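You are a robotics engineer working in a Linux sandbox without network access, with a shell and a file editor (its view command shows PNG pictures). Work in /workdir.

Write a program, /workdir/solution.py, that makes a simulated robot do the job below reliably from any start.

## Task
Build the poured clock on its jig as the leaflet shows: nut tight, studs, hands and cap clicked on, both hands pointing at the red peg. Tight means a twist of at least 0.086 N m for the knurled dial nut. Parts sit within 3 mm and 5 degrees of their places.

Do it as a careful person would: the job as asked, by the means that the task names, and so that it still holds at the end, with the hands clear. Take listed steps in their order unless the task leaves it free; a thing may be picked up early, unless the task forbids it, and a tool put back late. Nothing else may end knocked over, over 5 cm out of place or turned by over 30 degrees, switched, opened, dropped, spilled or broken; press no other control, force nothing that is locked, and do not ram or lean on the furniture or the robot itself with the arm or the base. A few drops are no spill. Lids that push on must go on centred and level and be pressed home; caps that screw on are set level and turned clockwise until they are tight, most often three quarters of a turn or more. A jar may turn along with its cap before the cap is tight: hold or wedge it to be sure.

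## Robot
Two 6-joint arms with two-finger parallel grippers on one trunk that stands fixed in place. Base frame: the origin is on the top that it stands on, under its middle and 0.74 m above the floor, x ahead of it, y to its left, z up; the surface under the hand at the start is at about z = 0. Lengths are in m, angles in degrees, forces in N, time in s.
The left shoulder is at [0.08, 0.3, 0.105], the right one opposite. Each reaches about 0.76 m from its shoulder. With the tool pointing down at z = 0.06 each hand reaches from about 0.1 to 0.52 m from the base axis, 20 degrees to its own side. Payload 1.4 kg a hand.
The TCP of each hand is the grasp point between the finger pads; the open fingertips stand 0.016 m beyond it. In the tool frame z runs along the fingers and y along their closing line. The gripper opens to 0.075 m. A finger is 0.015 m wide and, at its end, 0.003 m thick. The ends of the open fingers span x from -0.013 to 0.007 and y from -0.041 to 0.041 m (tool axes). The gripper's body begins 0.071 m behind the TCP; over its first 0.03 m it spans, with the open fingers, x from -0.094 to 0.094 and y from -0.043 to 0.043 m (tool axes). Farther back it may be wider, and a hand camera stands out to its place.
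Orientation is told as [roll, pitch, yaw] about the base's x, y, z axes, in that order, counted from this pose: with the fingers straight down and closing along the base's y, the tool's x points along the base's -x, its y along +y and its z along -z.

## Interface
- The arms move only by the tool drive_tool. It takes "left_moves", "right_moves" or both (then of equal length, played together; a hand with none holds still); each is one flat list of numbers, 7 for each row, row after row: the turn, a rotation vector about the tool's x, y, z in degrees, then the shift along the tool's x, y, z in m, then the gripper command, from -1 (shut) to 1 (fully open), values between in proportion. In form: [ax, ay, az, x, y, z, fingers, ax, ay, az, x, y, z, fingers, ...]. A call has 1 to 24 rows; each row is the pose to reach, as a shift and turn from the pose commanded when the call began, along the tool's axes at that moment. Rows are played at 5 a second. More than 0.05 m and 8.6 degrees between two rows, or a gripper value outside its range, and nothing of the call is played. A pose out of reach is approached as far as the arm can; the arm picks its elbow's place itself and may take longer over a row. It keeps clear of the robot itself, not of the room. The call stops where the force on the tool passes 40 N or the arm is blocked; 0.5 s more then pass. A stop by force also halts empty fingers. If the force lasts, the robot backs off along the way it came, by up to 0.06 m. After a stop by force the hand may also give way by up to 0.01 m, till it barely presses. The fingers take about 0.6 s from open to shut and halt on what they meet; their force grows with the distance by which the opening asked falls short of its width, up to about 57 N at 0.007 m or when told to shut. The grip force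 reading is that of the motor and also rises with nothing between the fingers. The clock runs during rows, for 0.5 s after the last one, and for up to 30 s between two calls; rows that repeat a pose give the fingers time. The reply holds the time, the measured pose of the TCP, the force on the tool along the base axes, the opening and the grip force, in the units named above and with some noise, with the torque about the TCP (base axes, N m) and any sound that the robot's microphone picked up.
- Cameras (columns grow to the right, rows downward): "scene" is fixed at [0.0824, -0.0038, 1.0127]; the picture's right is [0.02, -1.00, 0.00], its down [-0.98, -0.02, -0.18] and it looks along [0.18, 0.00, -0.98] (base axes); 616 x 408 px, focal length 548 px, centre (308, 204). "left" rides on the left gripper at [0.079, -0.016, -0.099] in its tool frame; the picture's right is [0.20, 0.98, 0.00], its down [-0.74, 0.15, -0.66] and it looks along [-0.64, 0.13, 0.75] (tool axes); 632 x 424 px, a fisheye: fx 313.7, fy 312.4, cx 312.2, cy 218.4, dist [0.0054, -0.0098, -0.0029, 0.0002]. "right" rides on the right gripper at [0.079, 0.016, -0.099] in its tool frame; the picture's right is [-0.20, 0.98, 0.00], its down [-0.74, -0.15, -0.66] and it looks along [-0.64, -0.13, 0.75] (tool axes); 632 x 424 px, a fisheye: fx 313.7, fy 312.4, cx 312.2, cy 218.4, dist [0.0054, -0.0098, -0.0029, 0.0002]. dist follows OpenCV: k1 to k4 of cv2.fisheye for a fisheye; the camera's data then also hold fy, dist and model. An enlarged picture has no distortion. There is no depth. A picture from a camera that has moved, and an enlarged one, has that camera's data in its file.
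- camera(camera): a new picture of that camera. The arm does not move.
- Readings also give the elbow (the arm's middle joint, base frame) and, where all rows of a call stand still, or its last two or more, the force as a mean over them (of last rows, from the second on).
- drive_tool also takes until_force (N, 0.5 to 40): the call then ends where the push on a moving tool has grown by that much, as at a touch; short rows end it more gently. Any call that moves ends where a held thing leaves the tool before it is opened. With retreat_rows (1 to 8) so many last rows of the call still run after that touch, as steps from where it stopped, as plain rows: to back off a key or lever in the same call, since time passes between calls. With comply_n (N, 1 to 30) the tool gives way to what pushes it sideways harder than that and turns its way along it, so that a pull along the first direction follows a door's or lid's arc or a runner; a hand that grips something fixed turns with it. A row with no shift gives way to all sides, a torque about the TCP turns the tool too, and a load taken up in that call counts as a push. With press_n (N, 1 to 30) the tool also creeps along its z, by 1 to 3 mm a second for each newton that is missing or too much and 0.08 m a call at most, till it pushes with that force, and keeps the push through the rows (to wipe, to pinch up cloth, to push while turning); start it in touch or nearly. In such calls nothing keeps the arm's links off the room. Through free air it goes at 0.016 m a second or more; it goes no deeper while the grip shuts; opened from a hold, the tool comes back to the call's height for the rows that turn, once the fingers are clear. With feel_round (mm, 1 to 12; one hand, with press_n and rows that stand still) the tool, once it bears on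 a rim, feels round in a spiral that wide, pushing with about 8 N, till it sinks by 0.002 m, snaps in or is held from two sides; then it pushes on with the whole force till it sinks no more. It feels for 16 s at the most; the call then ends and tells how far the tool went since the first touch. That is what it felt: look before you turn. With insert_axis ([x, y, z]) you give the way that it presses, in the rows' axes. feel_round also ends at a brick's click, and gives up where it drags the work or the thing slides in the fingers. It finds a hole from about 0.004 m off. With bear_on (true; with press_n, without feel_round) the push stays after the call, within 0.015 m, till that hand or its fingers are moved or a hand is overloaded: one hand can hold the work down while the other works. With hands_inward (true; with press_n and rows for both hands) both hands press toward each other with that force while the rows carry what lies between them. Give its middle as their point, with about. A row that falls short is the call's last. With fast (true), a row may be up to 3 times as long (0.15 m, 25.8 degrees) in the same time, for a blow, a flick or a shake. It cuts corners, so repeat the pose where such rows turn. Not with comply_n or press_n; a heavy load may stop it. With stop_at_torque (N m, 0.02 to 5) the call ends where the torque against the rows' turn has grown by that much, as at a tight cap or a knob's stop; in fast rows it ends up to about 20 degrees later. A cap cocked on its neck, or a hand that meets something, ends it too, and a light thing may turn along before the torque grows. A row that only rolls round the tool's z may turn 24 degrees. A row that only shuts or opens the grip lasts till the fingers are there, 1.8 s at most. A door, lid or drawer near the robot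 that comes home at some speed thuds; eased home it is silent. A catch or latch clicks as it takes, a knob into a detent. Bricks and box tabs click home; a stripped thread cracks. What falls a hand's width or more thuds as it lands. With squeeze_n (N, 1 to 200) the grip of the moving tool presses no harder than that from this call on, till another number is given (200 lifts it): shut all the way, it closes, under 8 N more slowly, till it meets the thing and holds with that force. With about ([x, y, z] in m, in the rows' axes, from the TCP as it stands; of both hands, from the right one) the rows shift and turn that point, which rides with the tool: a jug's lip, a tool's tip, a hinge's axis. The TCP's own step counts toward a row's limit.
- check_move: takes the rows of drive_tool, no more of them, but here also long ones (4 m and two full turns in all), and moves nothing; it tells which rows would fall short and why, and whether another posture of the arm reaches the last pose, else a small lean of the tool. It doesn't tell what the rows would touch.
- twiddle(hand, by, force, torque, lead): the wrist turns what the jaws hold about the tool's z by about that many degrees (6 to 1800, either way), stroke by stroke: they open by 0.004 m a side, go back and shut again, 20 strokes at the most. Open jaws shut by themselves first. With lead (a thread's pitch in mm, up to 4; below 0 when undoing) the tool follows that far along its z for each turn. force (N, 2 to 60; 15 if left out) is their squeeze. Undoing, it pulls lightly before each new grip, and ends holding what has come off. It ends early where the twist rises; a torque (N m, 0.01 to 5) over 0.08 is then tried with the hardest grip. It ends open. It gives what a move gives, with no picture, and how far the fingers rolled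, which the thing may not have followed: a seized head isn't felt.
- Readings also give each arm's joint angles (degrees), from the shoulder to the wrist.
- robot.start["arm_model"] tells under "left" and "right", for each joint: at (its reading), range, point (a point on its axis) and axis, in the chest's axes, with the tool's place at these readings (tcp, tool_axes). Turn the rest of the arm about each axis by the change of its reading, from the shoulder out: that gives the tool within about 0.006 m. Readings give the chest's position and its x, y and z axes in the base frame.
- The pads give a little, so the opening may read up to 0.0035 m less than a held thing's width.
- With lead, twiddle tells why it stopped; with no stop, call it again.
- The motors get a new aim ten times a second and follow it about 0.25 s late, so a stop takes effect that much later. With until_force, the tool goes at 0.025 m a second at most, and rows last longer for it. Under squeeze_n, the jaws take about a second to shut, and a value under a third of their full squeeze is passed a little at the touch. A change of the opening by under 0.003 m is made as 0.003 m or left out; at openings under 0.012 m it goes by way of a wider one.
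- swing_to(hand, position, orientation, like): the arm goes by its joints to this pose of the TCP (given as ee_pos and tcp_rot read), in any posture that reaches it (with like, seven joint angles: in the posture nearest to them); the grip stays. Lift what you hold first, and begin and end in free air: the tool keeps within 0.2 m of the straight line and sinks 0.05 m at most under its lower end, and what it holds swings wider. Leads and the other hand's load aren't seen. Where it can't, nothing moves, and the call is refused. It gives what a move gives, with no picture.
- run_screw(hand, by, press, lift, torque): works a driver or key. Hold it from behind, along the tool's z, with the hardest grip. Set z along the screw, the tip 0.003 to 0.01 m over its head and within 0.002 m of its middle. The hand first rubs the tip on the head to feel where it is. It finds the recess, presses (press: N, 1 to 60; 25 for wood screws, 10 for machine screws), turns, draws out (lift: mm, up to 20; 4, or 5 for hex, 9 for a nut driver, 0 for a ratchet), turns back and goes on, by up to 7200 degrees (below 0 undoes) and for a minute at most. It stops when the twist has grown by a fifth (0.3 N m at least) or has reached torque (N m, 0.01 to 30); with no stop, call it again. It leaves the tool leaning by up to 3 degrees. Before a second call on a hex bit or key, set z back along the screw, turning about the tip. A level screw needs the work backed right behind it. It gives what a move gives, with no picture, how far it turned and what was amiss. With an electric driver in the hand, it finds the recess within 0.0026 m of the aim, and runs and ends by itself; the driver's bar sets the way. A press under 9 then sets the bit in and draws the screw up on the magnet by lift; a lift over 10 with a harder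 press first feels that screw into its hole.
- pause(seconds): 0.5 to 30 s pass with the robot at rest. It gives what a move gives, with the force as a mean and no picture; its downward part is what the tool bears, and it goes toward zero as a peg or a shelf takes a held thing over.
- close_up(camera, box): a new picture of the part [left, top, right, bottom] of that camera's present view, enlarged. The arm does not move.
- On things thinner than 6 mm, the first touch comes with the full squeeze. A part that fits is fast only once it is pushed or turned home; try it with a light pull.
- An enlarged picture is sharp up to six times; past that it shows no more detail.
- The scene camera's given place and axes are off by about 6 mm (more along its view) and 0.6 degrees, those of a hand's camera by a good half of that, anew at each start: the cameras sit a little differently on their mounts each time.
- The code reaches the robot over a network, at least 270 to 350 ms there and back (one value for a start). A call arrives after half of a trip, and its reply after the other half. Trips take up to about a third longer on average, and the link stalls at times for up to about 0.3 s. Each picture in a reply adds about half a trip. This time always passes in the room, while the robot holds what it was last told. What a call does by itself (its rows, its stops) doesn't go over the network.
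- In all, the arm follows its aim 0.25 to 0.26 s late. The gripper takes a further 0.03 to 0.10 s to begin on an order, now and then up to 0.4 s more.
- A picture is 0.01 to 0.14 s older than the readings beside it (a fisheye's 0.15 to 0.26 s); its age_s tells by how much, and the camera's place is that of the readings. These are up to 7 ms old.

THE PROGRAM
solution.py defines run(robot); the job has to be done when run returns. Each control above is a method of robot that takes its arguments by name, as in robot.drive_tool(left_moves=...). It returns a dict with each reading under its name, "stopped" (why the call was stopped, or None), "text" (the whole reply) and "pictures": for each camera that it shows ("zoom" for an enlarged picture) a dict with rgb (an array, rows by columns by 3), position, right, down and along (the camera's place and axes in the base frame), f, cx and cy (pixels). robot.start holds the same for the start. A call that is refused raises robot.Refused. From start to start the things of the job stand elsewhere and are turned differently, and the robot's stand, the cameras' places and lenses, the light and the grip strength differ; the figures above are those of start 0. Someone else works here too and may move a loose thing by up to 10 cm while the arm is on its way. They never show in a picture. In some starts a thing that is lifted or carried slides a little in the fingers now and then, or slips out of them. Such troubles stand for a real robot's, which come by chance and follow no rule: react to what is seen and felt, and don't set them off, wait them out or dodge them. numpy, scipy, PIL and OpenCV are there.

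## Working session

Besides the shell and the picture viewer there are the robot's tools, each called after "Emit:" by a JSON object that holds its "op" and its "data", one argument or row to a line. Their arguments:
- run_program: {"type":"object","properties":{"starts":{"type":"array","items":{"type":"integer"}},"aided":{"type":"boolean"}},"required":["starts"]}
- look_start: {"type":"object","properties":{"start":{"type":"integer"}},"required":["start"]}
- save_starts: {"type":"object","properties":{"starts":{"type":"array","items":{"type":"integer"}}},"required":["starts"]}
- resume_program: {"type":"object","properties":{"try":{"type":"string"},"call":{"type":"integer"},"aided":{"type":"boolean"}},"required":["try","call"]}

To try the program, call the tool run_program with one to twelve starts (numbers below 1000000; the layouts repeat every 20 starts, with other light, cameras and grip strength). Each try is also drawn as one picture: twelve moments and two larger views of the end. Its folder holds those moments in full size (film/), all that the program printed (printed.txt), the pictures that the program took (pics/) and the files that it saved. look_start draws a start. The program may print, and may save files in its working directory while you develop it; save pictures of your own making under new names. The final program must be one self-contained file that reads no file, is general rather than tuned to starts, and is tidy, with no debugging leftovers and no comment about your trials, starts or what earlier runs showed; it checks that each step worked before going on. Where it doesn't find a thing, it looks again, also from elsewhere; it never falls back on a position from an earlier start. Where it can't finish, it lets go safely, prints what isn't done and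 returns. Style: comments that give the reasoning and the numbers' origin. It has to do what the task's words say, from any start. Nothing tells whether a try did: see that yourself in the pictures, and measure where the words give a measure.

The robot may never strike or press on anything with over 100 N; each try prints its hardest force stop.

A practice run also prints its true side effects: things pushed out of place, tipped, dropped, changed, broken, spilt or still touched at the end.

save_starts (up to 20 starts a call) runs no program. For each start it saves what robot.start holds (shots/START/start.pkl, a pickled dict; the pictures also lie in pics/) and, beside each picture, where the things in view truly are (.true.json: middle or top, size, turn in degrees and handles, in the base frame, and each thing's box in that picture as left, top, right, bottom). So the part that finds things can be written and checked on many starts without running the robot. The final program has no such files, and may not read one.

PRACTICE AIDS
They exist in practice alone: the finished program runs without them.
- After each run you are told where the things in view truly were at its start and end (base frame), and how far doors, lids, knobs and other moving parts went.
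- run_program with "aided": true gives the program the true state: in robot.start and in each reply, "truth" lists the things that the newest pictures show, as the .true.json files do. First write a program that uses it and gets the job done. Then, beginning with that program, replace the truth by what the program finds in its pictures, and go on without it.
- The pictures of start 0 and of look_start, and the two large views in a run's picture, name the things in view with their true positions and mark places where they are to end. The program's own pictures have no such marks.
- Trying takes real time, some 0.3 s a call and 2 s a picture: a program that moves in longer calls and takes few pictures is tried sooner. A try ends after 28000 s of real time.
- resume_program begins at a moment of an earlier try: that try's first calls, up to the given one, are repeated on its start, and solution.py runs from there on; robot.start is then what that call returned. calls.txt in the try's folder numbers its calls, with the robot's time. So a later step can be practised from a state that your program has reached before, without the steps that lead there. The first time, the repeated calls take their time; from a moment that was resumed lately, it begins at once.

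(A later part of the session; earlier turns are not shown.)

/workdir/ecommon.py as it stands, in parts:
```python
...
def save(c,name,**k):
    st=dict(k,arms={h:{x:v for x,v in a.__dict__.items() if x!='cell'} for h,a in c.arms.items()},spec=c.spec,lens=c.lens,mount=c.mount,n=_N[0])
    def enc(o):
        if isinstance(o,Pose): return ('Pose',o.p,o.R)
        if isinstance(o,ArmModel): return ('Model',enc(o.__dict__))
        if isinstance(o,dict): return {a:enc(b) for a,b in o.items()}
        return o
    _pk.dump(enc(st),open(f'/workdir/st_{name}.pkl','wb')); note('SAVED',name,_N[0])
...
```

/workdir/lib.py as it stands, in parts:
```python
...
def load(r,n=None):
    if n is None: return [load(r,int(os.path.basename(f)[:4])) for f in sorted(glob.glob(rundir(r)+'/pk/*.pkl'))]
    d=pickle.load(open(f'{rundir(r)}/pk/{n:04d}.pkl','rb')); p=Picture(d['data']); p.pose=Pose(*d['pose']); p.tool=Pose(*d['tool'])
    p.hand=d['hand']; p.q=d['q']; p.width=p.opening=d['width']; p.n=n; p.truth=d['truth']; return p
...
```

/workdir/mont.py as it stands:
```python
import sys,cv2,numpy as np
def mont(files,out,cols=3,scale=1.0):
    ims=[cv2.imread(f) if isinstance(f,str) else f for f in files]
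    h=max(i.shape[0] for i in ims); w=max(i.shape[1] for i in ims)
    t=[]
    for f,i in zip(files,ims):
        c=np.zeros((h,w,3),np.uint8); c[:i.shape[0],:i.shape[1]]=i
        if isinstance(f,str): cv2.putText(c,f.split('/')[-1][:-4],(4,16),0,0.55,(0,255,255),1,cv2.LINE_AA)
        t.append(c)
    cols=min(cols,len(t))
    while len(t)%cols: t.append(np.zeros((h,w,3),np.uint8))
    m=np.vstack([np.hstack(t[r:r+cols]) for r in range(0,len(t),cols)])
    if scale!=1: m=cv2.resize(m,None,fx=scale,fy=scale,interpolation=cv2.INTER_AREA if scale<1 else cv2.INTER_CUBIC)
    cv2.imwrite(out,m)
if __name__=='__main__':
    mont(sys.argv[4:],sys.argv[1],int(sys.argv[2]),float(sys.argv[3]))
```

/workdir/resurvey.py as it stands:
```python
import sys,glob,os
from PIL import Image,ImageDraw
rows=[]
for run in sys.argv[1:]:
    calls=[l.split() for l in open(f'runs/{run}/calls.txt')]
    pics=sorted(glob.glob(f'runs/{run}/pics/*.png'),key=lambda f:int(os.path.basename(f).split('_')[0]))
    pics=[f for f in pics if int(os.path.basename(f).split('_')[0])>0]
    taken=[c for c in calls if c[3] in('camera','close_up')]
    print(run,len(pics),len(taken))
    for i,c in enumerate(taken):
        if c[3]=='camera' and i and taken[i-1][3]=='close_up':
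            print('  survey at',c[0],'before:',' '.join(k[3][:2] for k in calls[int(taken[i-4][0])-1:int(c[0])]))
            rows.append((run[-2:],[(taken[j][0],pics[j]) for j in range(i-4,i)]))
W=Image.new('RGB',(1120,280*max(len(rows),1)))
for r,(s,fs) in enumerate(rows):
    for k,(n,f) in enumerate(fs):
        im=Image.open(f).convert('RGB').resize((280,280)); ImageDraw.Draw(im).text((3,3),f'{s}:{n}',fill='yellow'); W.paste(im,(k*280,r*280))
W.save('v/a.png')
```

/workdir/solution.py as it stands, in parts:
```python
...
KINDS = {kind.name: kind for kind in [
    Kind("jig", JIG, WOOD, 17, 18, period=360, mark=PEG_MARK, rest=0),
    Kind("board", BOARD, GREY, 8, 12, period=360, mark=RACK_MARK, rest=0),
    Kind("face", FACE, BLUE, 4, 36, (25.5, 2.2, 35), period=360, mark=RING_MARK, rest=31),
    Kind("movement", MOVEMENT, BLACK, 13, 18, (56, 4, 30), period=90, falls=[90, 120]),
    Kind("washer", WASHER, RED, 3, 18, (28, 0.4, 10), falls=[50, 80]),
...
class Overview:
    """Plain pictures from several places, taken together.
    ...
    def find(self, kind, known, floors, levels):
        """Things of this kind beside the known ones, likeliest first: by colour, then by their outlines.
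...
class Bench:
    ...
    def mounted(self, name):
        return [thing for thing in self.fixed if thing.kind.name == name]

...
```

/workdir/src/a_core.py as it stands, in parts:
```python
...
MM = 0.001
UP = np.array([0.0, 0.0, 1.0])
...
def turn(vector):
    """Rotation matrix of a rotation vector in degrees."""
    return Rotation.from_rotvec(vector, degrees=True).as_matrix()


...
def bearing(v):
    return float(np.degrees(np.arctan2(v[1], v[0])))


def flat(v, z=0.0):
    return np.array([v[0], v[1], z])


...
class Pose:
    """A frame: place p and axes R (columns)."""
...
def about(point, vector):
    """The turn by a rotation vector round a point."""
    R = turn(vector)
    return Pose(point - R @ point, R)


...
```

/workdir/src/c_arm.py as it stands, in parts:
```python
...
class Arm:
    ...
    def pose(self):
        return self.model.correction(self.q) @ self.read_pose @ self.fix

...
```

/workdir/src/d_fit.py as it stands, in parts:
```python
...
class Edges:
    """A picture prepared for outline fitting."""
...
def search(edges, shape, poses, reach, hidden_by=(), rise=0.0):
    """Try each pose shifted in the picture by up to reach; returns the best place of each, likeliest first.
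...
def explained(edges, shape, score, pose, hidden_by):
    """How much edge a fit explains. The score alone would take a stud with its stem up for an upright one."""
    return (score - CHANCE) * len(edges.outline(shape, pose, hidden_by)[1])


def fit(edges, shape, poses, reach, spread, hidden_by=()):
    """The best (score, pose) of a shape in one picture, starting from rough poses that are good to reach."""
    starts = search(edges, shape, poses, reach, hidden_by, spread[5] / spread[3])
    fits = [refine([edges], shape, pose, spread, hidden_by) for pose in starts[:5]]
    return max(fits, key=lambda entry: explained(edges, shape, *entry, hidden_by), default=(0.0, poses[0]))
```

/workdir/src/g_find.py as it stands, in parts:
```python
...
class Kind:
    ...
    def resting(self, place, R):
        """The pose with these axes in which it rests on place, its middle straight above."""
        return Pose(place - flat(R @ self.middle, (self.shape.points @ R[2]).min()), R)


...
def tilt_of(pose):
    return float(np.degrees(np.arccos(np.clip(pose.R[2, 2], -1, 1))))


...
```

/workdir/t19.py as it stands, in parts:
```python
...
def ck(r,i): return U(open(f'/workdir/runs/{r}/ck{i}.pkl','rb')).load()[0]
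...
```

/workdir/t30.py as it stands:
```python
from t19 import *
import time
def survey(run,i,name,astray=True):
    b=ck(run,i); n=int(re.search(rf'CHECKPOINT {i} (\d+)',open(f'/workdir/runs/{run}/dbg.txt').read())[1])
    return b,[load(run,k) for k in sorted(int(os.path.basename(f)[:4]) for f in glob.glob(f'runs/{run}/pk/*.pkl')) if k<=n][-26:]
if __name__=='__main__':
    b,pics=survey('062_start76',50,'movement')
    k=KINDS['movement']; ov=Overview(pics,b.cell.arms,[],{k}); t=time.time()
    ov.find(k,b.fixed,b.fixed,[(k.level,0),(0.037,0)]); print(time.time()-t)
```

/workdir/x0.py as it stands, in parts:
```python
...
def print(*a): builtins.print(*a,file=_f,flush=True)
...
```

View /workdir/v/a.png

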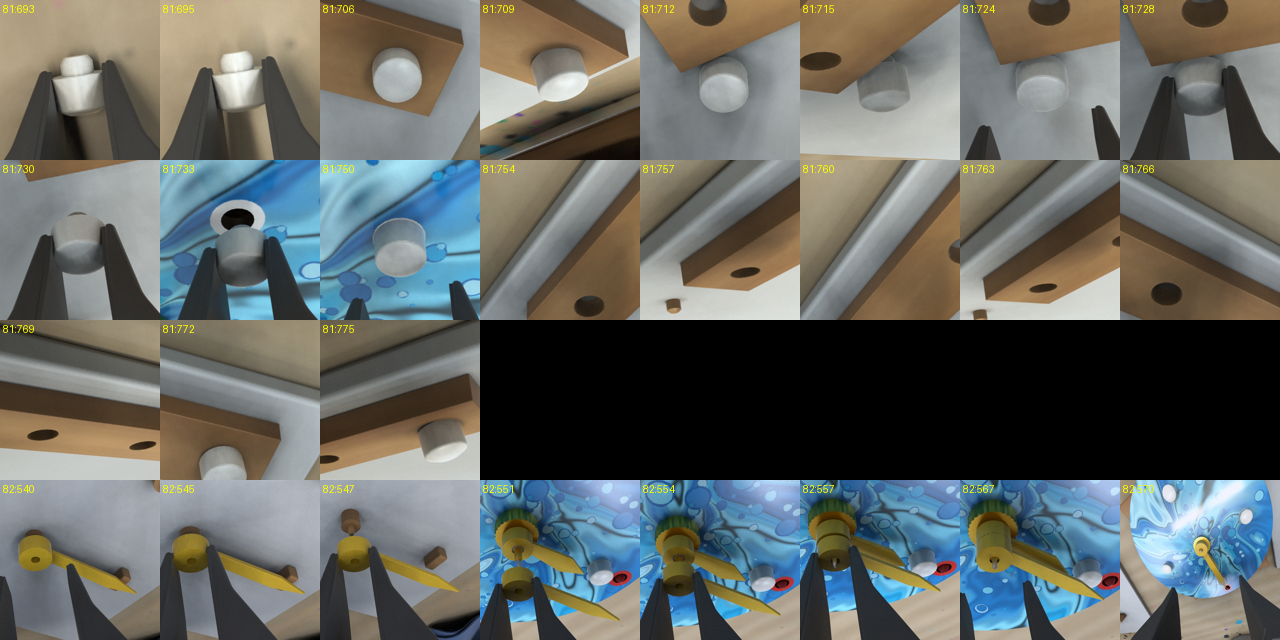

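Emit:
{"op": "run_program", "data": {
  "starts": [83,84,85,86,87,88]
}}

```text
start 83: the program ran to its end; ended at 1546 s after 617 calls; force stops 0; side effects: none; picture: runs/075_start83/film.png
truly, at the start (base frame, m): clock jig middle [0.312, -0.003, 0.023], turned -90.0 degrees; clock movement middle [0.256, -0.409, 0.032], turned 171.0 degrees; rubber washer middle [0.307, -0.253, 0.018], turned -90.0 degrees; poured clock face middle [0.301, 0.237, 0.034], turned -102.0 degrees; knurled dial nut middle [0.252, -0.338, 0.013], turned -90.0 degrees; hour stud middle [0.285, -0.175, 0.016], turned -2.0 degrees; hour stud middle [0.247, -0.2, 0.02], turned -90.0 degrees; hour stud middle [0.247, -0.242, 0.02], turned -90.0 degrees; hour stud middle [0.247, -0.284, 0.02], turned -90.0 degrees; short hour hand middle [0.391, -0.253, 0.02], turned -90.0 degrees; long minute hand middle [0.377, -0.308, 0.02], turned -90.0 degrees; centre cap middle [0.318, -0.417, 0.006], turned 6.0 degrees; clock parts board middle [0.327, -0.253, 0.011], turned -90.0 degrees; clock face board middle [0.301, 0.237, 0.016], turned -102.0 degrees; purple t-shirt middle [0.568, 0.397, 0.035], its own corners (two of the hem, then the upper outer ends) [[0.649, 0.392, 0.002], [0.573, 0.374, 0.001], [0.552, 0.495, 0.001], [0.629, 0.324, 0.003]], the middle of its top edge [0.476, 0.45, 0.002], 17% lying open; pair of blue shorts middle [0.583, -0.434, 0.034], its own corners (two of the hem, then the upper outer ends) [[0.629, -0.444, 0.001], [0.62, -0.315, 0.001], [0.516, -0.316, 0.006], [0.49, -0.464, 0.002]], the middle of its top edge [0.563, -0.358, 0.001], 18% lying open
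truly, at the end (base frame, m): clock jig middle [0.312, -0.003, 0.023], turned -90.0 degrees; poured clock face middle [0.312, -0.002, 0.04], turned -91.0 degrees; knurled dial nut middle [0.312, -0.003, 0.047], turned -30.0 degrees; hour stud middle [0.311, -0.062, 0.046], turned 13.0 degrees; hour stud middle [0.252, -0.002, 0.046], turned -57.0 degrees; hour stud middle [0.312, 0.058, 0.046], turned -30.0 degrees; hour stud middle [0.372, -0.003, 0.046], turned -14.0 degrees; short hour hand middle [0.331, -0.003, 0.056], turned -90.0 degrees; long minute hand middle [0.342, -0.004, 0.064], turned -91.0 degrees; centre cap middle [0.312, -0.003, 0.073], turned 152.0 degrees; clock face board middle [0.301, 0.237, 0.016], turned -102.0 degrees; clock parts board middle [0.327, -0.253, 0.011], turned -90.0 degrees; purple t-shirt middle [0.568, 0.397, 0.035], its own corners (two of the hem, then the upper outer ends) [[0.649, 0.392, 0.002], [0.573, 0.374, 0.001], [0.552, 0.495, 0.001], [0.629, 0.324, 0.003]], the middle of its top edge [0.476, 0.45, 0.002], 17% lying open; pair of blue shorts middle [0.583, -0.434, 0.034], its own corners (two of the hem, then the upper outer ends) [[0.629, -0.444, 0.001], [0.62, -0.315, 0.001], [0.516, -0.316, 0.006], [0.49, -0.464, 0.002]], the middle of its top edge [0.563, -0.358, 0.001], 18% lying open
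The clock is built.

start 84: the program ran to its end; ended at 1966 s after 803 calls; force stops 0; side effects: none; picture: runs/075_start84/film.png
truly, at the start (base frame, m): clock jig middle [0.262, 0.097, 0.023], turned -90.0 degrees; clock movement middle [0.336, -0.074, 0.036], turned -82.0 degrees; rubber washer middle [0.257, -0.153, 0.018], turned -90.0 degrees; poured clock face middle [0.261, 0.364, 0.034], turned -113.0 degrees; knurled dial nut middle [0.202, -0.238, 0.013], turned -90.0 degrees; hour stud middle [0.119, -0.049, 0.007], turned -98.0 degrees; hour stud middle [0.221, -0.111, 0.016], turned -95.0 degrees; hour stud middle [0.197, -0.142, 0.02], turned -90.0 degrees; hour stud middle [0.205, -0.216, 0.016], turned -2.0 degrees; short hour hand middle [0.341, -0.153, 0.02], turned -90.0 degrees; long minute hand middle [0.327, -0.208, 0.02], turned -90.0 degrees; centre cap middle [0.266, -0.316, 0.005], turned -65.0 degrees; pair of blue shorts middle [0.533, -0.334, 0.034], its own corners (two of the hem, then the upper outer ends) [[0.579, -0.344, 0.001], [0.57, -0.215, 0.001], [0.466, -0.216, 0.006], [0.44, -0.364, 0.002]], the middle of its top edge [0.513, -0.258, 0.001], 18% lying open; clock face board middle [0.261, 0.364, 0.016], turned -113.0 degrees; clock leaflet middle [0.529, 0.126, 0.133], turned -93.0 degrees; clock parts board middle [0.277, -0.153, 0.011], turned -90.0 degrees
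truly, at the end (base frame, m): clock jig middle [0.262, 0.097, 0.023], turned -90.0 degrees; clock movement middle [0.262, 0.097, 0.045], turned -1.0 degrees; rubber washer middle [0.263, 0.098, 0.036], turned -63.0 degrees; poured clock face middle [0.262, 0.098, 0.04], turned -91.0 degrees; knurled dial nut middle [0.262, 0.097, 0.047], turned -120.0 degrees; hour stud middle [0.261, 0.038, 0.046], turned 54.0 degrees; hour stud middle [0.322, 0.097, 0.046], turned -52.0 degrees; hour stud middle [0.263, 0.158, 0.046], turned -75.0 degrees; hour stud middle [0.202, 0.099, 0.046], turned 35.0 degrees; short hour hand middle [0.281, 0.097, 0.056], turned -91.0 degrees; long minute hand middle [0.292, 0.096, 0.064], turned -92.0 degrees; centre cap middle [0.262, 0.097, 0.073], turned -7.0 degrees; clock face board middle [0.261, 0.364, 0.016], turned -113.0 degrees; clock parts board middle [0.277, -0.153, 0.011], turned -90.0 degrees; purple t-shirt middle [0.518, 0.497, 0.035], its own corners (two of the hem, then the upper outer ends) [[0.599, 0.492, 0.002], [0.523, 0.474, 0.001], [0.502, 0.595, 0.001], [0.579, 0.424, 0.003]], the middle of its top edge [0.426, 0.55, 0.002], 17% lying open; pair of blue shorts middle [0.533, -0.334, 0.034], its own corners (two of the hem, then the upper outer ends) [[0.579, -0.344, 0.001], [0.57, -0.215, 0.001], [0.466, -0.216, 0.006], [0.44, -0.364, 0.002]], the middle of its top edge [0.513, -0.258, 0.001], 18% lying open
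The clock is built.

start 85: the program ran to its end; ended at 2342 s after 903 calls; force stops 0; side effects: none; picture: runs/075_start85/film.png
truly, at the start (base frame, m): clock jig middle [0.312, -0.053, 0.023], turned -90.0 degrees; clock movement middle [0.319, -0.225, 0.036], turned -2.0 degrees; rubber washer middle [0.312, -0.306, 0.018], turned -93.0 degrees; poured clock face middle [0.327, 0.168, 0.034], turned -85.0 degrees; knurled dial nut middle [0.253, -0.388, 0.013], turned -93.0 degrees; hour stud middle [0.256, -0.208, 0.02], turned -93.0 degrees; hour stud middle [0.254, -0.25, 0.02], turned -93.0 degrees; hour stud middle [0.252, -0.292, 0.02], turned -93.0 degrees; hour stud middle [0.294, -0.368, 0.016], turned -75.0 degrees; short hour hand middle [0.396, -0.309, 0.02], turned -93.0 degrees; long minute hand middle [0.38, -0.364, 0.02], turned -93.0 degrees; centre cap middle [0.308, -0.4, 0.014], turned -93.0 degrees; clock parts board middle [0.332, -0.306, 0.011], turned -93.0 degrees; clock face board middle [0.327, 0.168, 0.016], turned -85.0 degrees; purple t-shirt middle [0.568, 0.347, 0.035], its own corners (two of the hem, then the upper outer ends) [[0.649, 0.342, 0.002], [0.573, 0.324, 0.001], [0.552, 0.445, 0.001], [0.629, 0.274, 0.003]], the middle of its top edge [0.476, 0.4, 0.002], 17% lying open; pair of blue shorts middle [0.583, -0.484, 0.034], its own corners (two of the hem, then the upper outer ends) [[0.629, -0.494, 0.001], [0.62, -0.365, 0.001], [0.516, -0.366, 0.006], [0.49, -0.514, 0.002]], the middle of its top edge [0.563, -0.408, 0.001], 18% lying open
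truly, at the end (base frame, m): clock jig middle [0.312, -0.053, 0.023], turned -90.0 degrees; clock movement middle [0.311, -0.054, 0.045], turned 90.0 degrees; poured clock face middle [0.311, -0.054, 0.04], turned -90.0 degrees; knurled dial nut middle [0.311, -0.054, 0.047], turned -179.0 degrees; hour stud middle [0.251, -0.054, 0.046], turned -76.0 degrees; hour stud middle [0.371, -0.054, 0.046], turned -76.0 degrees; hour stud middle [0.31, 0.006, 0.046], turned -18.0 degrees; hour stud middle [0.311, -0.114, 0.046], turned -32.0 degrees; short hour hand middle [0.331, -0.054, 0.056], turned -90.0 degrees; long minute hand middle [0.342, -0.054, 0.064], turned -90.0 degrees; centre cap middle [0.311, -0.054, 0.073], turned -24.0 degrees; clock parts board middle [0.332, -0.306, 0.011], turned -93.0 degrees; clock face board middle [0.327, 0.167, 0.016], turned -85.0 degrees; purple t-shirt middle [0.568, 0.347, 0.035], its own corners (two of the hem, then the upper outer ends) [[0.649, 0.342, 0.002], [0.573, 0.324, 0.001], [0.552, 0.445, 0.001], [0.629, 0.274, 0.003]], the middle of its top edge [0.476, 0.4, 0.002], 17% lying open; pair of blue shorts middle [0.583, -0.484, 0.034], its own corners (two of the hem, then the upper outer ends) [[0.629, -0.494, 0.001], [0.62, -0.365, 0.001], [0.516, -0.366, 0.006], [0.49, -0.514, 0.002]], the middle of its top edge [0.563, -0.408, 0.001], 18% lying open
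The clock is built.

start 86: the program ran to its end; ended at 1445 s after 573 calls; force stops 0; side effects: none; picture: runs/075_start86/film.png
truly, at the start (base frame, m): clock jig middle [0.312, -0.003, 0.023], turned -90.0 degrees; clock movement middle [0.369, -0.418, 0.027], turned -15.0 degrees; rubber washer middle [0.307, -0.253, 0.018], turned -90.0 degrees; poured clock face middle [0.308, 0.227, 0.034], turned -99.0 degrees; knurled dial nut middle [0.252, -0.338, 0.013], turned -90.0 degrees; hour stud middle [0.247, -0.158, 0.02], turned -90.0 degrees; hour stud middle [0.247, -0.2, 0.02], turned -90.0 degrees; hour stud middle [0.247, -0.242, 0.02], turned -90.0 degrees; hour stud middle [0.247, -0.284, 0.02], turned -90.0 degrees; short hour hand middle [0.391, -0.253, 0.02], turned -90.0 degrees; long minute hand middle [0.377, -0.308, 0.02], turned -90.0 degrees; centre cap middle [0.291, -0.302, 0.014], turned 52.0 degrees; clock parts board middle [0.327, -0.253, 0.011], turned -90.0 degrees; clock face board middle [0.308, 0.227, 0.016], turned -99.0 degrees; purple t-shirt middle [0.568, 0.397, 0.035], its own corners (two of the hem, then the upper outer ends) [[0.649, 0.392, 0.002], [0.573, 0.374, 0.001], [0.552, 0.495, 0.001], [0.629, 0.324, 0.003]], the middle of its top edge [0.476, 0.45, 0.002], 17% lying open; pair of blue shorts middle [0.583, -0.434, 0.034], its own corners (two of the hem, then the upper outer ends) [[0.629, -0.444, 0.001], [0.62, -0.315, 0.001], [0.516, -0.316, 0.006], [0.49, -0.464, 0.002]], the middle of its top edge [0.563, -0.358, 0.001], 18% lying open
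truly, at the end (base frame, m): clock jig middle [0.312, -0.003, 0.023], turned -90.0 degrees; poured clock face middle [0.312, -0.004, 0.04], turned -88.0 degrees; knurled dial nut middle [0.311, -0.004, 0.047], turned -29.0 degrees; hour stud middle [0.313, -0.064, 0.046], turned -76.0 degrees; hour stud middle [0.252, -0.006, 0.046], turned -73.0 degrees; hour stud middle [0.371, -0.002, 0.046], turned -29.0 degrees; hour stud middle [0.31, 0.056, 0.046], turned -15.0 degrees; short hour hand middle [0.331, -0.003, 0.056], turned -90.0 degrees; long minute hand middle [0.342, -0.003, 0.064], turned -89.0 degrees; centre cap middle [0.311, -0.004, 0.073], turned 98.0 degrees; clock parts board middle [0.327, -0.253, 0.011], turned -90.0 degrees; clock face board middle [0.308, 0.227, 0.016], turned -99.0 degrees; purple t-shirt middle [0.568, 0.397, 0.035], its own corners (two of the hem, then the upper outer ends) [[0.649, 0.392, 0.002], [0.573, 0.374, 0.001], [0.552, 0.495, 0.001], [0.629, 0.324, 0.003]], the middle of its top edge [0.476, 0.45, 0.002], 17% lying open; pair of blue shorts middle [0.583, -0.434, 0.034], its own corners (two of the hem, then the upper outer ends) [[0.629, -0.444, 0.001], [0.62, -0.315, 0.001], [0.516, -0.316, 0.006], [0.49, -0.464, 0.002]], the middle of its top edge [0.563, -0.358, 0.001], 18% lying open
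The clock is built.

start 87: the program ran to its end; ended at 1924 s after 933 calls; force stops 0; side effects: none; picture: runs/075_start87/film.png
truly, at the start (base frame, m): clock jig middle [0.273, -0.054, 0.023], turned -108.0 degrees; clock movement middle [0.338, -0.199, 0.036], turned 5.0 degrees; rubber washer middle [0.307, -0.303, 0.018], turned -90.0 degrees; poured clock face middle [0.331, 0.251, 0.034], turned -105.0 degrees; knurled dial nut middle [0.252, -0.388, 0.013], turned -90.0 degrees; hour stud middle [0.247, -0.208, 0.02], turned -90.0 degrees; hour stud middle [0.162, -0.245, 0.007], turned 161.0 degrees; hour stud middle [0.247, -0.292, 0.02], turned -90.0 degrees; hour stud middle [0.15, -0.321, 0.007], turned 89.0 degrees; short hour hand middle [0.391, -0.303, 0.02], turned -90.0 degrees; long minute hand middle [0.377, -0.358, 0.02], turned -90.0 degrees; centre cap middle [0.29, -0.418, 0.014], turned 76.0 degrees; clock parts board middle [0.327, -0.303, 0.011], turned -90.0 degrees; clock face board middle [0.331, 0.251, 0.016], turned -105.0 degrees; purple t-shirt middle [0.568, 0.347, 0.035], its own corners (two of the hem, then the upper outer ends) [[0.649, 0.342, 0.002], [0.573, 0.324, 0.001], [0.552, 0.445, 0.001], [0.629, 0.274, 0.003]], the middle of its top edge [0.476, 0.4, 0.002], 17% lying open; pair of blue shorts middle [0.583, -0.484, 0.034], its own corners (two of the hem, then the upper outer ends) [[0.629, -0.494, 0.001], [0.62, -0.365, 0.001], [0.516, -0.366, 0.006], [0.49, -0.514, 0.002]], the middle of its top edge [0.563, -0.408, 0.001], 18% lying open
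truly, at the end (base frame, m): clock jig middle [0.273, -0.054, 0.023], turned -109.0 degrees; clock movement middle [0.272, -0.055, 0.045], turned 71.0 degrees; poured clock face middle [0.272, -0.054, 0.04], turned -108.0 degrees; knurled dial nut middle [0.272, -0.055, 0.047], turned -48.0 degrees; hour stud middle [0.291, 0.003, 0.046], turned -74.0 degrees; hour stud middle [0.215, -0.035, 0.046], turned 101.0 degrees; hour stud middle [0.329, -0.073, 0.046], turned -92.0 degrees; hour stud middle [0.253, -0.111, 0.046], turned 175.0 degrees; short hour hand middle [0.29, -0.061, 0.056], turned -109.0 degrees; long minute hand middle [0.301, -0.064, 0.064], turned -108.0 degrees; centre cap middle [0.272, -0.055, 0.073], turned 148.0 degrees; clock parts board middle [0.327, -0.303, 0.011], turned -90.0 degrees; clock face board middle [0.331, 0.251, 0.016], turned -105.0 degrees; purple t-shirt middle [0.568, 0.347, 0.035], its own corners (two of the hem, then the upper outer ends) [[0.649, 0.342, 0.002], [0.573, 0.324, 0.001], [0.552, 0.445, 0.001], [0.629, 0.274, 0.003]], the middle of its top edge [0.476, 0.4, 0.002], 17% lying open; pair of blue shorts middle [0.583, -0.484, 0.034], its own corners (two of the hem, then the upper outer ends) [[0.629, -0.494, 0.001], [0.62, -0.365, 0.001], [0.516, -0.366, 0.006], [0.49, -0.514, 0.002]], the middle of its top edge [0.563, -0.408, 0.001], 18% lying open
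The clock is built.

start 88: the program ran to its end; ended at 1754 s after 664 calls; force stops 0; side effects: none; picture: runs/075_start88/film.png
truly, at the start (base frame, m): clock jig middle [0.312, -0.003, 0.023], turned -90.0 degrees; clock movement middle [0.366, -0.18, 0.036], turned 77.0 degrees; rubber washer middle [0.307, -0.253, 0.018], turned -90.0 degrees; poured clock face middle [0.307, 0.264, 0.034], turned -89.0 degrees; knurled dial nut middle [0.252, -0.338, 0.013], turned -90.0 degrees; hour stud middle [0.247, -0.158, 0.02], turned -90.0 degrees; hour stud middle [0.247, -0.2, 0.02], turned -90.0 degrees; hour stud middle [0.247, -0.242, 0.02], turned -90.0 degrees; hour stud middle [0.247, -0.284, 0.02], turned -90.0 degrees; short hour hand middle [0.391, -0.253, 0.02], turned -90.0 degrees; long minute hand middle [0.377, -0.308, 0.02], turned -90.0 degrees; centre cap middle [0.297, -0.359, 0.014], turned -122.0 degrees; clock parts board middle [0.327, -0.253, 0.011], turned -90.0 degrees; clock face board middle [0.307, 0.264, 0.016], turned -89.0 degrees; purple t-shirt middle [0.568, 0.397, 0.035], its own corners (two of the hem, then the upper outer ends) [[0.649, 0.392, 0.002], [0.573, 0.374, 0.001], [0.552, 0.495, 0.001], [0.629, 0.324, 0.003]], the middle of its top edge [0.476, 0.45, 0.002], 17% lying open; pair of blue shorts middle [0.583, -0.434, 0.034], its own corners (two of the hem, then the upper outer ends) [[0.629, -0.444, 0.001], [0.62, -0.315, 0.001], [0.516, -0.316, 0.006], [0.49, -0.464, 0.002]], the middle of its top edge [0.563, -0.358, 0.001], 18% lying open
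truly, at the end (base frame, m): clock jig middle [0.312, -0.003, 0.023], turned -90.0 degrees; clock movement middle [0.312, -0.003, 0.045], turned 179.0 degrees; poured clock face middle [0.312, -0.002, 0.04], turned -91.0 degrees; knurled dial nut middle [0.312, -0.003, 0.047], turned -29.0 degrees; hour stud middle [0.311, -0.062, 0.046], turned -88.0 degrees; hour stud middle [0.252, -0.001, 0.046], turned -61.0 degrees; hour stud middle [0.372, -0.003, 0.046], turned -31.0 degrees; hour stud middle [0.313, 0.058, 0.046], turned -16.0 degrees; short hour hand middle [0.331, -0.003, 0.056], turned -90.0 degrees; long minute hand middle [0.342, -0.003, 0.064], turned -91.0 degrees; centre cap middle [0.312, -0.003, 0.073], turned -64.0 degrees; clock face board middle [0.307, 0.264, 0.016], turned -89.0 degrees; clock parts board middle [0.327, -0.253, 0.011], turned -90.0 degrees; purple t-shirt middle [0.568, 0.397, 0.035], its own corners (two of the hem, then the upper outer ends) [[0.649, 0.392, 0.002], [0.573, 0.374, 0.001], [0.552, 0.495, 0.001], [0.629, 0.324, 0.003]], the middle of its top edge [0.476, 0.45, 0.002], 17% lying open; pair of blue shorts middle [0.583, -0.434, 0.034], its own corners (two of the hem, then the upper outer ends) [[0.629, -0.444, 0.001], [0.62, -0.315, 0.001], [0.516, -0.316, 0.006], [0.49, -0.464, 0.002]], the middle of its top edge [0.563, -0.358, 0.001], 18% lying open
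The clock is built.
```

```bash
cd /workdir
python3 resurvey.py 075_start8{3,4,5,6,7,8}
```

```text
075_start83 129 129
075_start84 151 151
075_start85 213 213
  survey at 192 before: cl ch ch ch ch ch ch ch dr dr cl dr dr dr cl dr cl dr dr dr ca
  survey at 336 before: cl ch dr cl ch ch ch ch ch ch ch ch ch dr dr cl dr dr dr cl dr dr dr dr dr ca
075_start86 120 120
075_start87 142 142
075_start88 150 150
  survey at 85 before: cl cl cl ch dr cl dr ca
```

View /workdir/v/a.png

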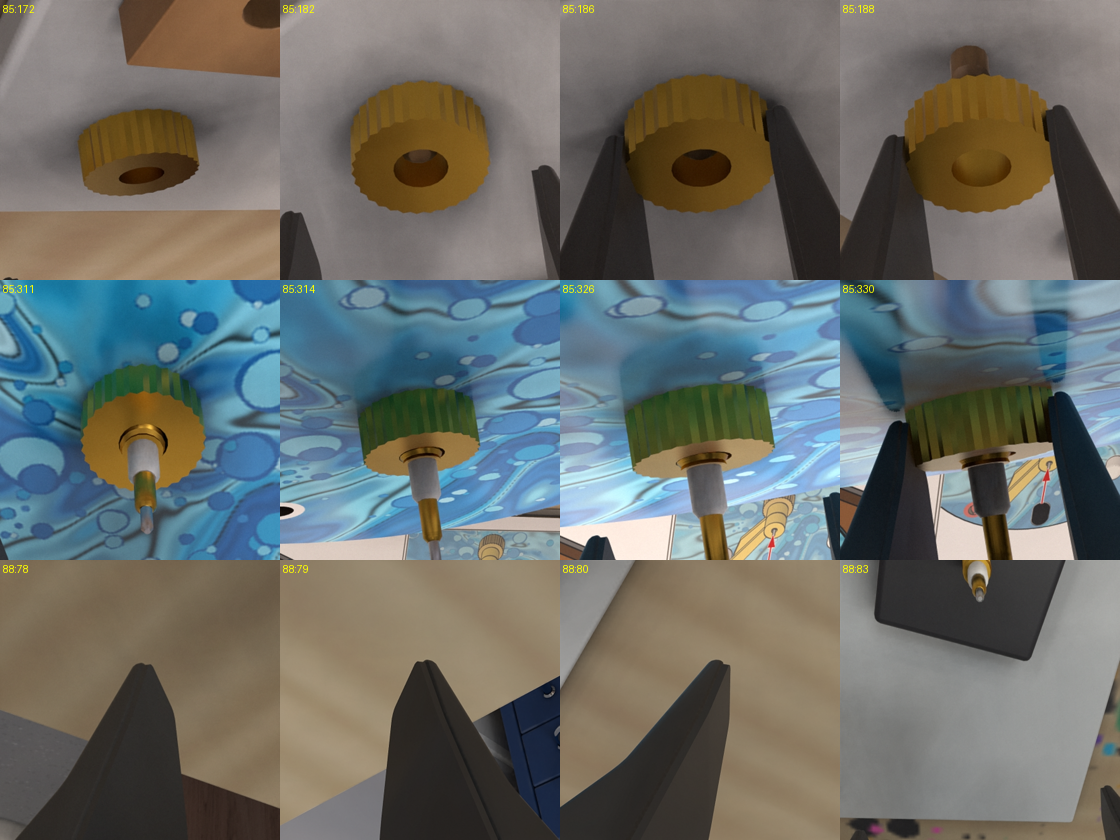

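```bash
cd /workdir && cat > strip.py <<'EOF'
import glob,os,sys
from PIL import Image,ImageDraw
run,lo,hi=sys.argv[1],int(sys.argv[2]),int(sys.argv[3])
calls=[l.split() for l in open(f'runs/{run}/calls.txt')]
pics=sorted(glob.glob(f'runs/{run}/pics/*.png'),key=lambda f:int(os.path.basename(f).split('_')[0])); pics=[f for f in pics if int(os.path.basename(f).split('_')[0])>0]
taken=[c for c in calls if c[3] in('camera','close_up')]
sel=[(c[0],p) for c,p in zip(taken,pics) if lo<=int(c[0])<=hi and c[3]=='close_up'][:32]
W=Image.new('RGB',(1280,160*((len(sel)+7)//8)))
for k,(n,f) in enumerate(sel):
    im=Image.open(f).convert('RGB').resize((160,160)); ImageDraw.Draw(im).text((3,3),f'{run[-2:]}:{n}',fill='red'); W.paste(im,(k%8*160,k//8*160))
W.save('v/a.png')
EOF
python3 strip.py 075_start85 260 560; sed -n '328,337p' runs/075_start85/calls.txt | tr '\n' ';'
```

```text
328 880.5 s drive_tool;329 883.4 s drive_tool;330 883.8 s close_up;331 886.2 s drive_tool;332 888.1 s drive_tool;333 889.7 s drive_tool;334 895.4 s drive_tool;335 896.7 s drive_tool;336 897.2 s camera;337 903.1 s drive_tool;
```

View /workdir/v/a.png

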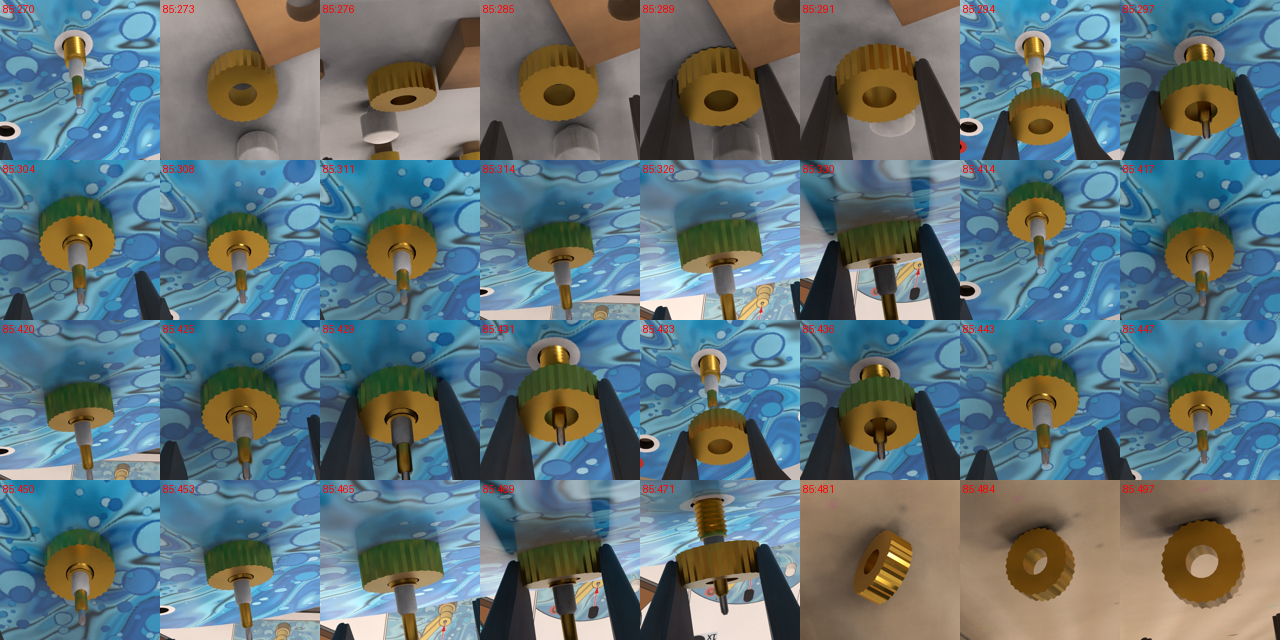

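```bash
cd /workdir
grep "seen minute\|free minute" runs/073*/dbg.txt | awk -F'[][]' '$2==1203||$2==1297' | cut -c1-110; ls runs/073*/ck2*.pkl | xargs -n1 basename | tr '\n' ' '
cat > t52.py <<'EOF'
from t30 import *
import lib
lib.note=lambda *w: print(*[f'{x:.2f}' if isinstance(x,float) else x for x in w]) if 'seen' in w[0] or w[3]>0.45 else None
for r,i in (('073_start70',2203),('073_start70',2297),('073_start70',2389)):
    b,pics=survey(r,i,'x'); k=KINDS['minute hand']; k.falls=[174]; ov=Overview(pics,b.cell.arms,b.cell.roofs,{k}); t=time.time()
    ov.find(k,b.fixed,[o for o in b.fixed if o.kind.rest is not None]+b.mounted('movement'),[(k.level,0),(0.048,0),(0.006,0.45)]); print(r,i,round(time.time()-t))
EOF
python3 t52.py 2>&1 | tail -24; grep -n "^def fit" -A14 src/d_fit.py; grep -n "^def explained" -A8 src/d_fit.py; grep -n "^FAR_REACHES" src/d_fit.py
```

```text
[1203]    free minute hand 0.35 0.34 [ 257.  -213.9   16.8] -90.37 3.67
[1203]    free minute hand 0.27 0.42 [ 263.7 -156.9    9.8] -92.46 20.29
[1203]    free minute hand 0.36 0.35 [ 254.9 -287.1   13.8] 86.15 9.08
[1203]    free minute hand 0.37 0.35 [280.4 266.9   4.8] -108.87 8.01
[1203]    free minute hand 0.70 0.72 [269.   -6.8  44.5] -72.09 8.15
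[1203]    free minute hand 0.26 0.28 [285.2 -54.6  46.2] 109.04 9.85
[1203]    free minute hand 0.39 0.42 [352.7 250.4   2. ] -113.41 14.78
[1203]    free minute hand 0.52 0.53 [348.   70.4  30.4] 160.73 40.38
[1203]    free minute hand 0.13 0.35 [257.7  90.4  44.6] -129.90 38.41
[1203]    free minute hand 0.51 0.55 [333.2 199.5   7.3] 73.70 15.29
[1203]   seen minute hand 1.28 [269.   -6.9  43. ] -71.24 0.00
[1203]   seen minute hand 0.52 [351.5  65.4  18. ] 155.10 0.00
[1203]   seen minute hand 0.51 [336.3 198.5   0. ] 73.89 0.00
[1203]   seen minute hand 0.38 [279.8 268.1   0. ] -105.81 0.00
[1203]   seen minute hand 0.36 [ 252.1 -281.5   17.5] 81.82 0.00
[1203]   seen minute hand 0.35 [ 256.1 -215.9   17.5] -89.87 0.00
[1297]    free minute hand 0.37 0.31 [ 256.2 -206.7   17.3] -88.65 4.15
[1297]    free minute hand 0.27 0.42 [ 263.  -156.8    9.9] -92.34 21.02
[1297]    free minute hand -0.05 -0.03 [ 484.9 -268.4    1.6] -0.01 3.36
[1297]    free minute hand 0.36 0.36 [ 254.7 -285.2   13.5] 84.72 10.93
[1297]    free minute hand 0.78 0.79 [270.7  -6.5  44.1] -71.95 10.18
[1297]    free minute hand 0.26 0.33 [285.3 -54.5  45.8] 107.32 15.91
[1297]    free minute hand 0.51 0.56 [350.6  61.   26.3] 146.02 37.25
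[1297]    free minute hand 0.38 0.44 [350.1 253.2   7.5] -108.70 14.26
[1297]    free minute hand 0.38 0.53 [293.4 101.4  39.9] -32.16 33.19
[1297]    free minute hand 0.30 0.57 [218.6  58.5  31.9] 28.18 36.11
[1297]   seen minute hand 1.38 [269.6  -6.8  43. ] -70.54 0.00
[1297]   seen minute hand 0.58 [218.6  58.5  31.9] 28.18 36.11
[1297]   seen minute hand 0.54 [293.4 101.4  39.9] -32.16 33.19
[1297]   seen minute hand 0.51 [353.5  62.4  18. ] 155.14 0.00
[1297]   seen minute hand 0.38 [352.4 250.9   0. ] -107.57 0.00
[1297]   seen minute hand 0.37 [ 256.  -216.8   17.5] -89.94 0.00
[1297]   seen minute hand 0.36 [ 252.1 -281.9   17.5] 82.03 0.00
ck2065.pkl ck2203.pkl ck2297.pkl ck2389.pkl ck2485.pkl ck2577.pkl ck2669.pkl ck2761.pkl ck2853.pkl ck2945.pkl    free minute hand 0.51 0.56 [350.58  61.04  26.25] 146.02 37.25
   free minute hand 0.38 0.60 [308.16  92.44  39.15] -165.62 142.48
   free minute hand 0.30 0.65 [220.06  42.09  25.66] 49.41 140.63
  seen minute hand 1.38 [269.56  -6.84  43.  ] -70.54 0.00
  seen minute hand 0.66 [220.06  42.09  25.66] 49.41 140.63
  seen minute hand 0.61 [308.16  92.44  39.15] -165.62 142.48
  seen minute hand 0.60 [ 267.35 -156.32   14.84] -92.36 99.49
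  seen minute hand 0.56 [ 257.76 -286.6    13.88] 84.57 86.73
  seen minute hand 0.51 [353.48  62.44  18.  ] 155.14 0.00
  seen minute hand 0.38 [352.44 250.88   0.  ] -107.57 0.00
073_start70 2297 27
   free minute hand 0.20 0.62 [ 263.17 -211.78   12.94] -92.54 94.89
   free minute hand 0.28 0.59 [ 267.13 -156.01   13.9 ] -92.14 95.55
   free minute hand 0.35 0.48 [341.97 235.37  30.66] 64.95 150.58
   free minute hand 0.74 0.73 [272.31  -6.18  42.13] -70.92 18.19
   free minute hand 0.31 0.57 [320.15  90.23  41.22] -172.22 139.16
  seen minute hand 1.34 [269.63  -6.97  43.  ] -70.28 0.00
  seen minute hand 0.63 [ 263.17 -211.78   12.94] -92.54 94.89
  seen minute hand 0.60 [ 267.13 -156.01   13.9 ] -92.14 95.55
  seen minute hand 0.57 [320.15  90.23  41.22] -172.22 139.16
  seen minute hand 0.49 [341.97 235.37  30.66] 64.95 150.58
  seen minute hand 0.41 [352.78 251.59   0.  ] -108.11 0.00
  seen minute hand 0.39 [280.42 269.25   0.  ] -105.98 0.00
073_start70 2389 27
264:def fit(edges, shape, poses, reach, spread, hidden_by=()):
265-    """The best (score, pose) of a shape in one picture, starting from rough poses that are good to reach."""
266-    starts = search(edges, shape, poses, reach, hidden_by, spread[5] / spread[3])
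267-    fits = [refine([edges], shape, pose, spread, hidden_by) for pose in starts[:5]]
268-    return max(fits, key=lambda entry: explained(edges, shape, *entry, hidden_by), default=(0.0, poses[0]))
259:def explained(edges, shape, score, pose, hidden_by):
260-    """How much edge a fit explains. The score alone would take a stud with its stem up for an upright one."""
261-    return (score - CHANCE) * len(edges.outline(shape, pose, hidden_by)[1])
262-
263-
264-def fit(edges, shape, poses, reach, spread, hidden_by=()):
265-    """The best (score, pose) of a shape in one picture, starting from rough poses that are good to reach."""
266-    starts = search(edges, shape, poses, reach, hidden_by, spread[5] / spread[3])
267-    fits = [refine([edges], shape, pose, spread, hidden_by) for pose in starts[:5]]
223:FAR_REACHES = (40, 30, 20, 14, 9, 6, 4, 3, 2.5)  # pixels within which an edge is sought, round after round
```

```bash
cd /workdir && grep "spot minute" runs/073*/dbg.txt | awk -F'[][]' '$2>1203' | cut -c1-90 | head -5; cat > t53.py <<'EOF'
from t30 import *
import lib
def both(e,k,pose,floor,hid):
    back=k.resting(flat(pose.p,floor),turn(UP*bearing(-pose.R[:,0]))@turn([0,172,0])); out=[]
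    for P in (pose,back):
        s,Q=fit(e,k.shape,[about(P.p,UP*y)@P for y in (0,-5,5)],10*MM,[2,2,3,3,3,1],hid); out+=[round(s,2),round(explained(e,k.shape,s,Q,hid)),round(tilt_of(Q))]
    return out
r='073_start70'; L=open(f'runs/{r}/dbg.txt').read()
for i in (2203,2297,2389,2485,2577):
    b=ck(r,i); k=KINDS['minute hand']
    n=[int(m) for m in re.findall(r'\[(\d+)\] spot minute',L) if int(m)>i-1000][0]
    print('back',n,both(Edges(load(r,n)),k,Pose(np.array([269.5,-6.9,43])*MM,turn(UP*-71)),0.043,[t for t in b.fixed]))
for r in ('045_start70','045_start61','045_start63','045_start64'):
    L=open(f'runs/{r}/dbg.txt').read()
    for name,i in (('hour hand',14),('minute hand',16)):
        b=ck(r,i); t=b.loose[name][0]; n=int(re.search(rf'\[(\d+)\] spot {name}',L)[1])
        print('upright',name,both(Edges(load(r,n)),t.kind,t.pose,t.floor,[]))
EOF
python3 t53.py 2>&1 | tail -14
```

```text
[1209] spot minute hand 0.61 [270.5  -1.5  43. ] 0.00 [1.5 5.5 0. ]
[1215] spot minute hand 0.43 [274.3  -5.5  43. ] 0.00 [ 3.9 -4.1  0. ]
[1303] spot minute hand 0.58 [271.2  -1.   43. ] 0.00 [1.6 5.9 0. ]
[1309] spot minute hand 0.24 [274.2  -4.6  43. ] 0.00 [ 3.  -3.6 -0. ]
[1395] spot minute hand 0.59 [271.1  -1.2  43. ] 0.00 [1.5 5.8 0. ]
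back 1395 [0.62, 169, 1, 0.83, 233, 172]
back 1491 [0.64, 177, 1, 0.82, 239, 173]
back 1583 [0.64, 177, 1, 0.79, 227, 173]
upright hour hand [0.93, 229, 0, 0.76, 179, 171]
upright minute hand [0.95, 265, 0, 0.86, 279, 173]
upright hour hand [0.93, 208, 0, 0.64, 126, 171]
upright minute hand [0.93, 283, 0, 0.6, 159, 170]
upright hour hand [0.92, 205, 0, 0.71, 146, 171]
upright minute hand [0.93, 263, 0, 0.77, 212, 172]
Traceback (most recent call last):
  File "/workdir/t53.py", line 14, in <module>
    L=open(f'runs/{r}/dbg.txt').read()
      ~~~~^^^^^^^^^^^^^^^^^^^^^
FileNotFoundError: [Errno 2] No such file or directory: 'runs/045_start64/dbg.txt'
```

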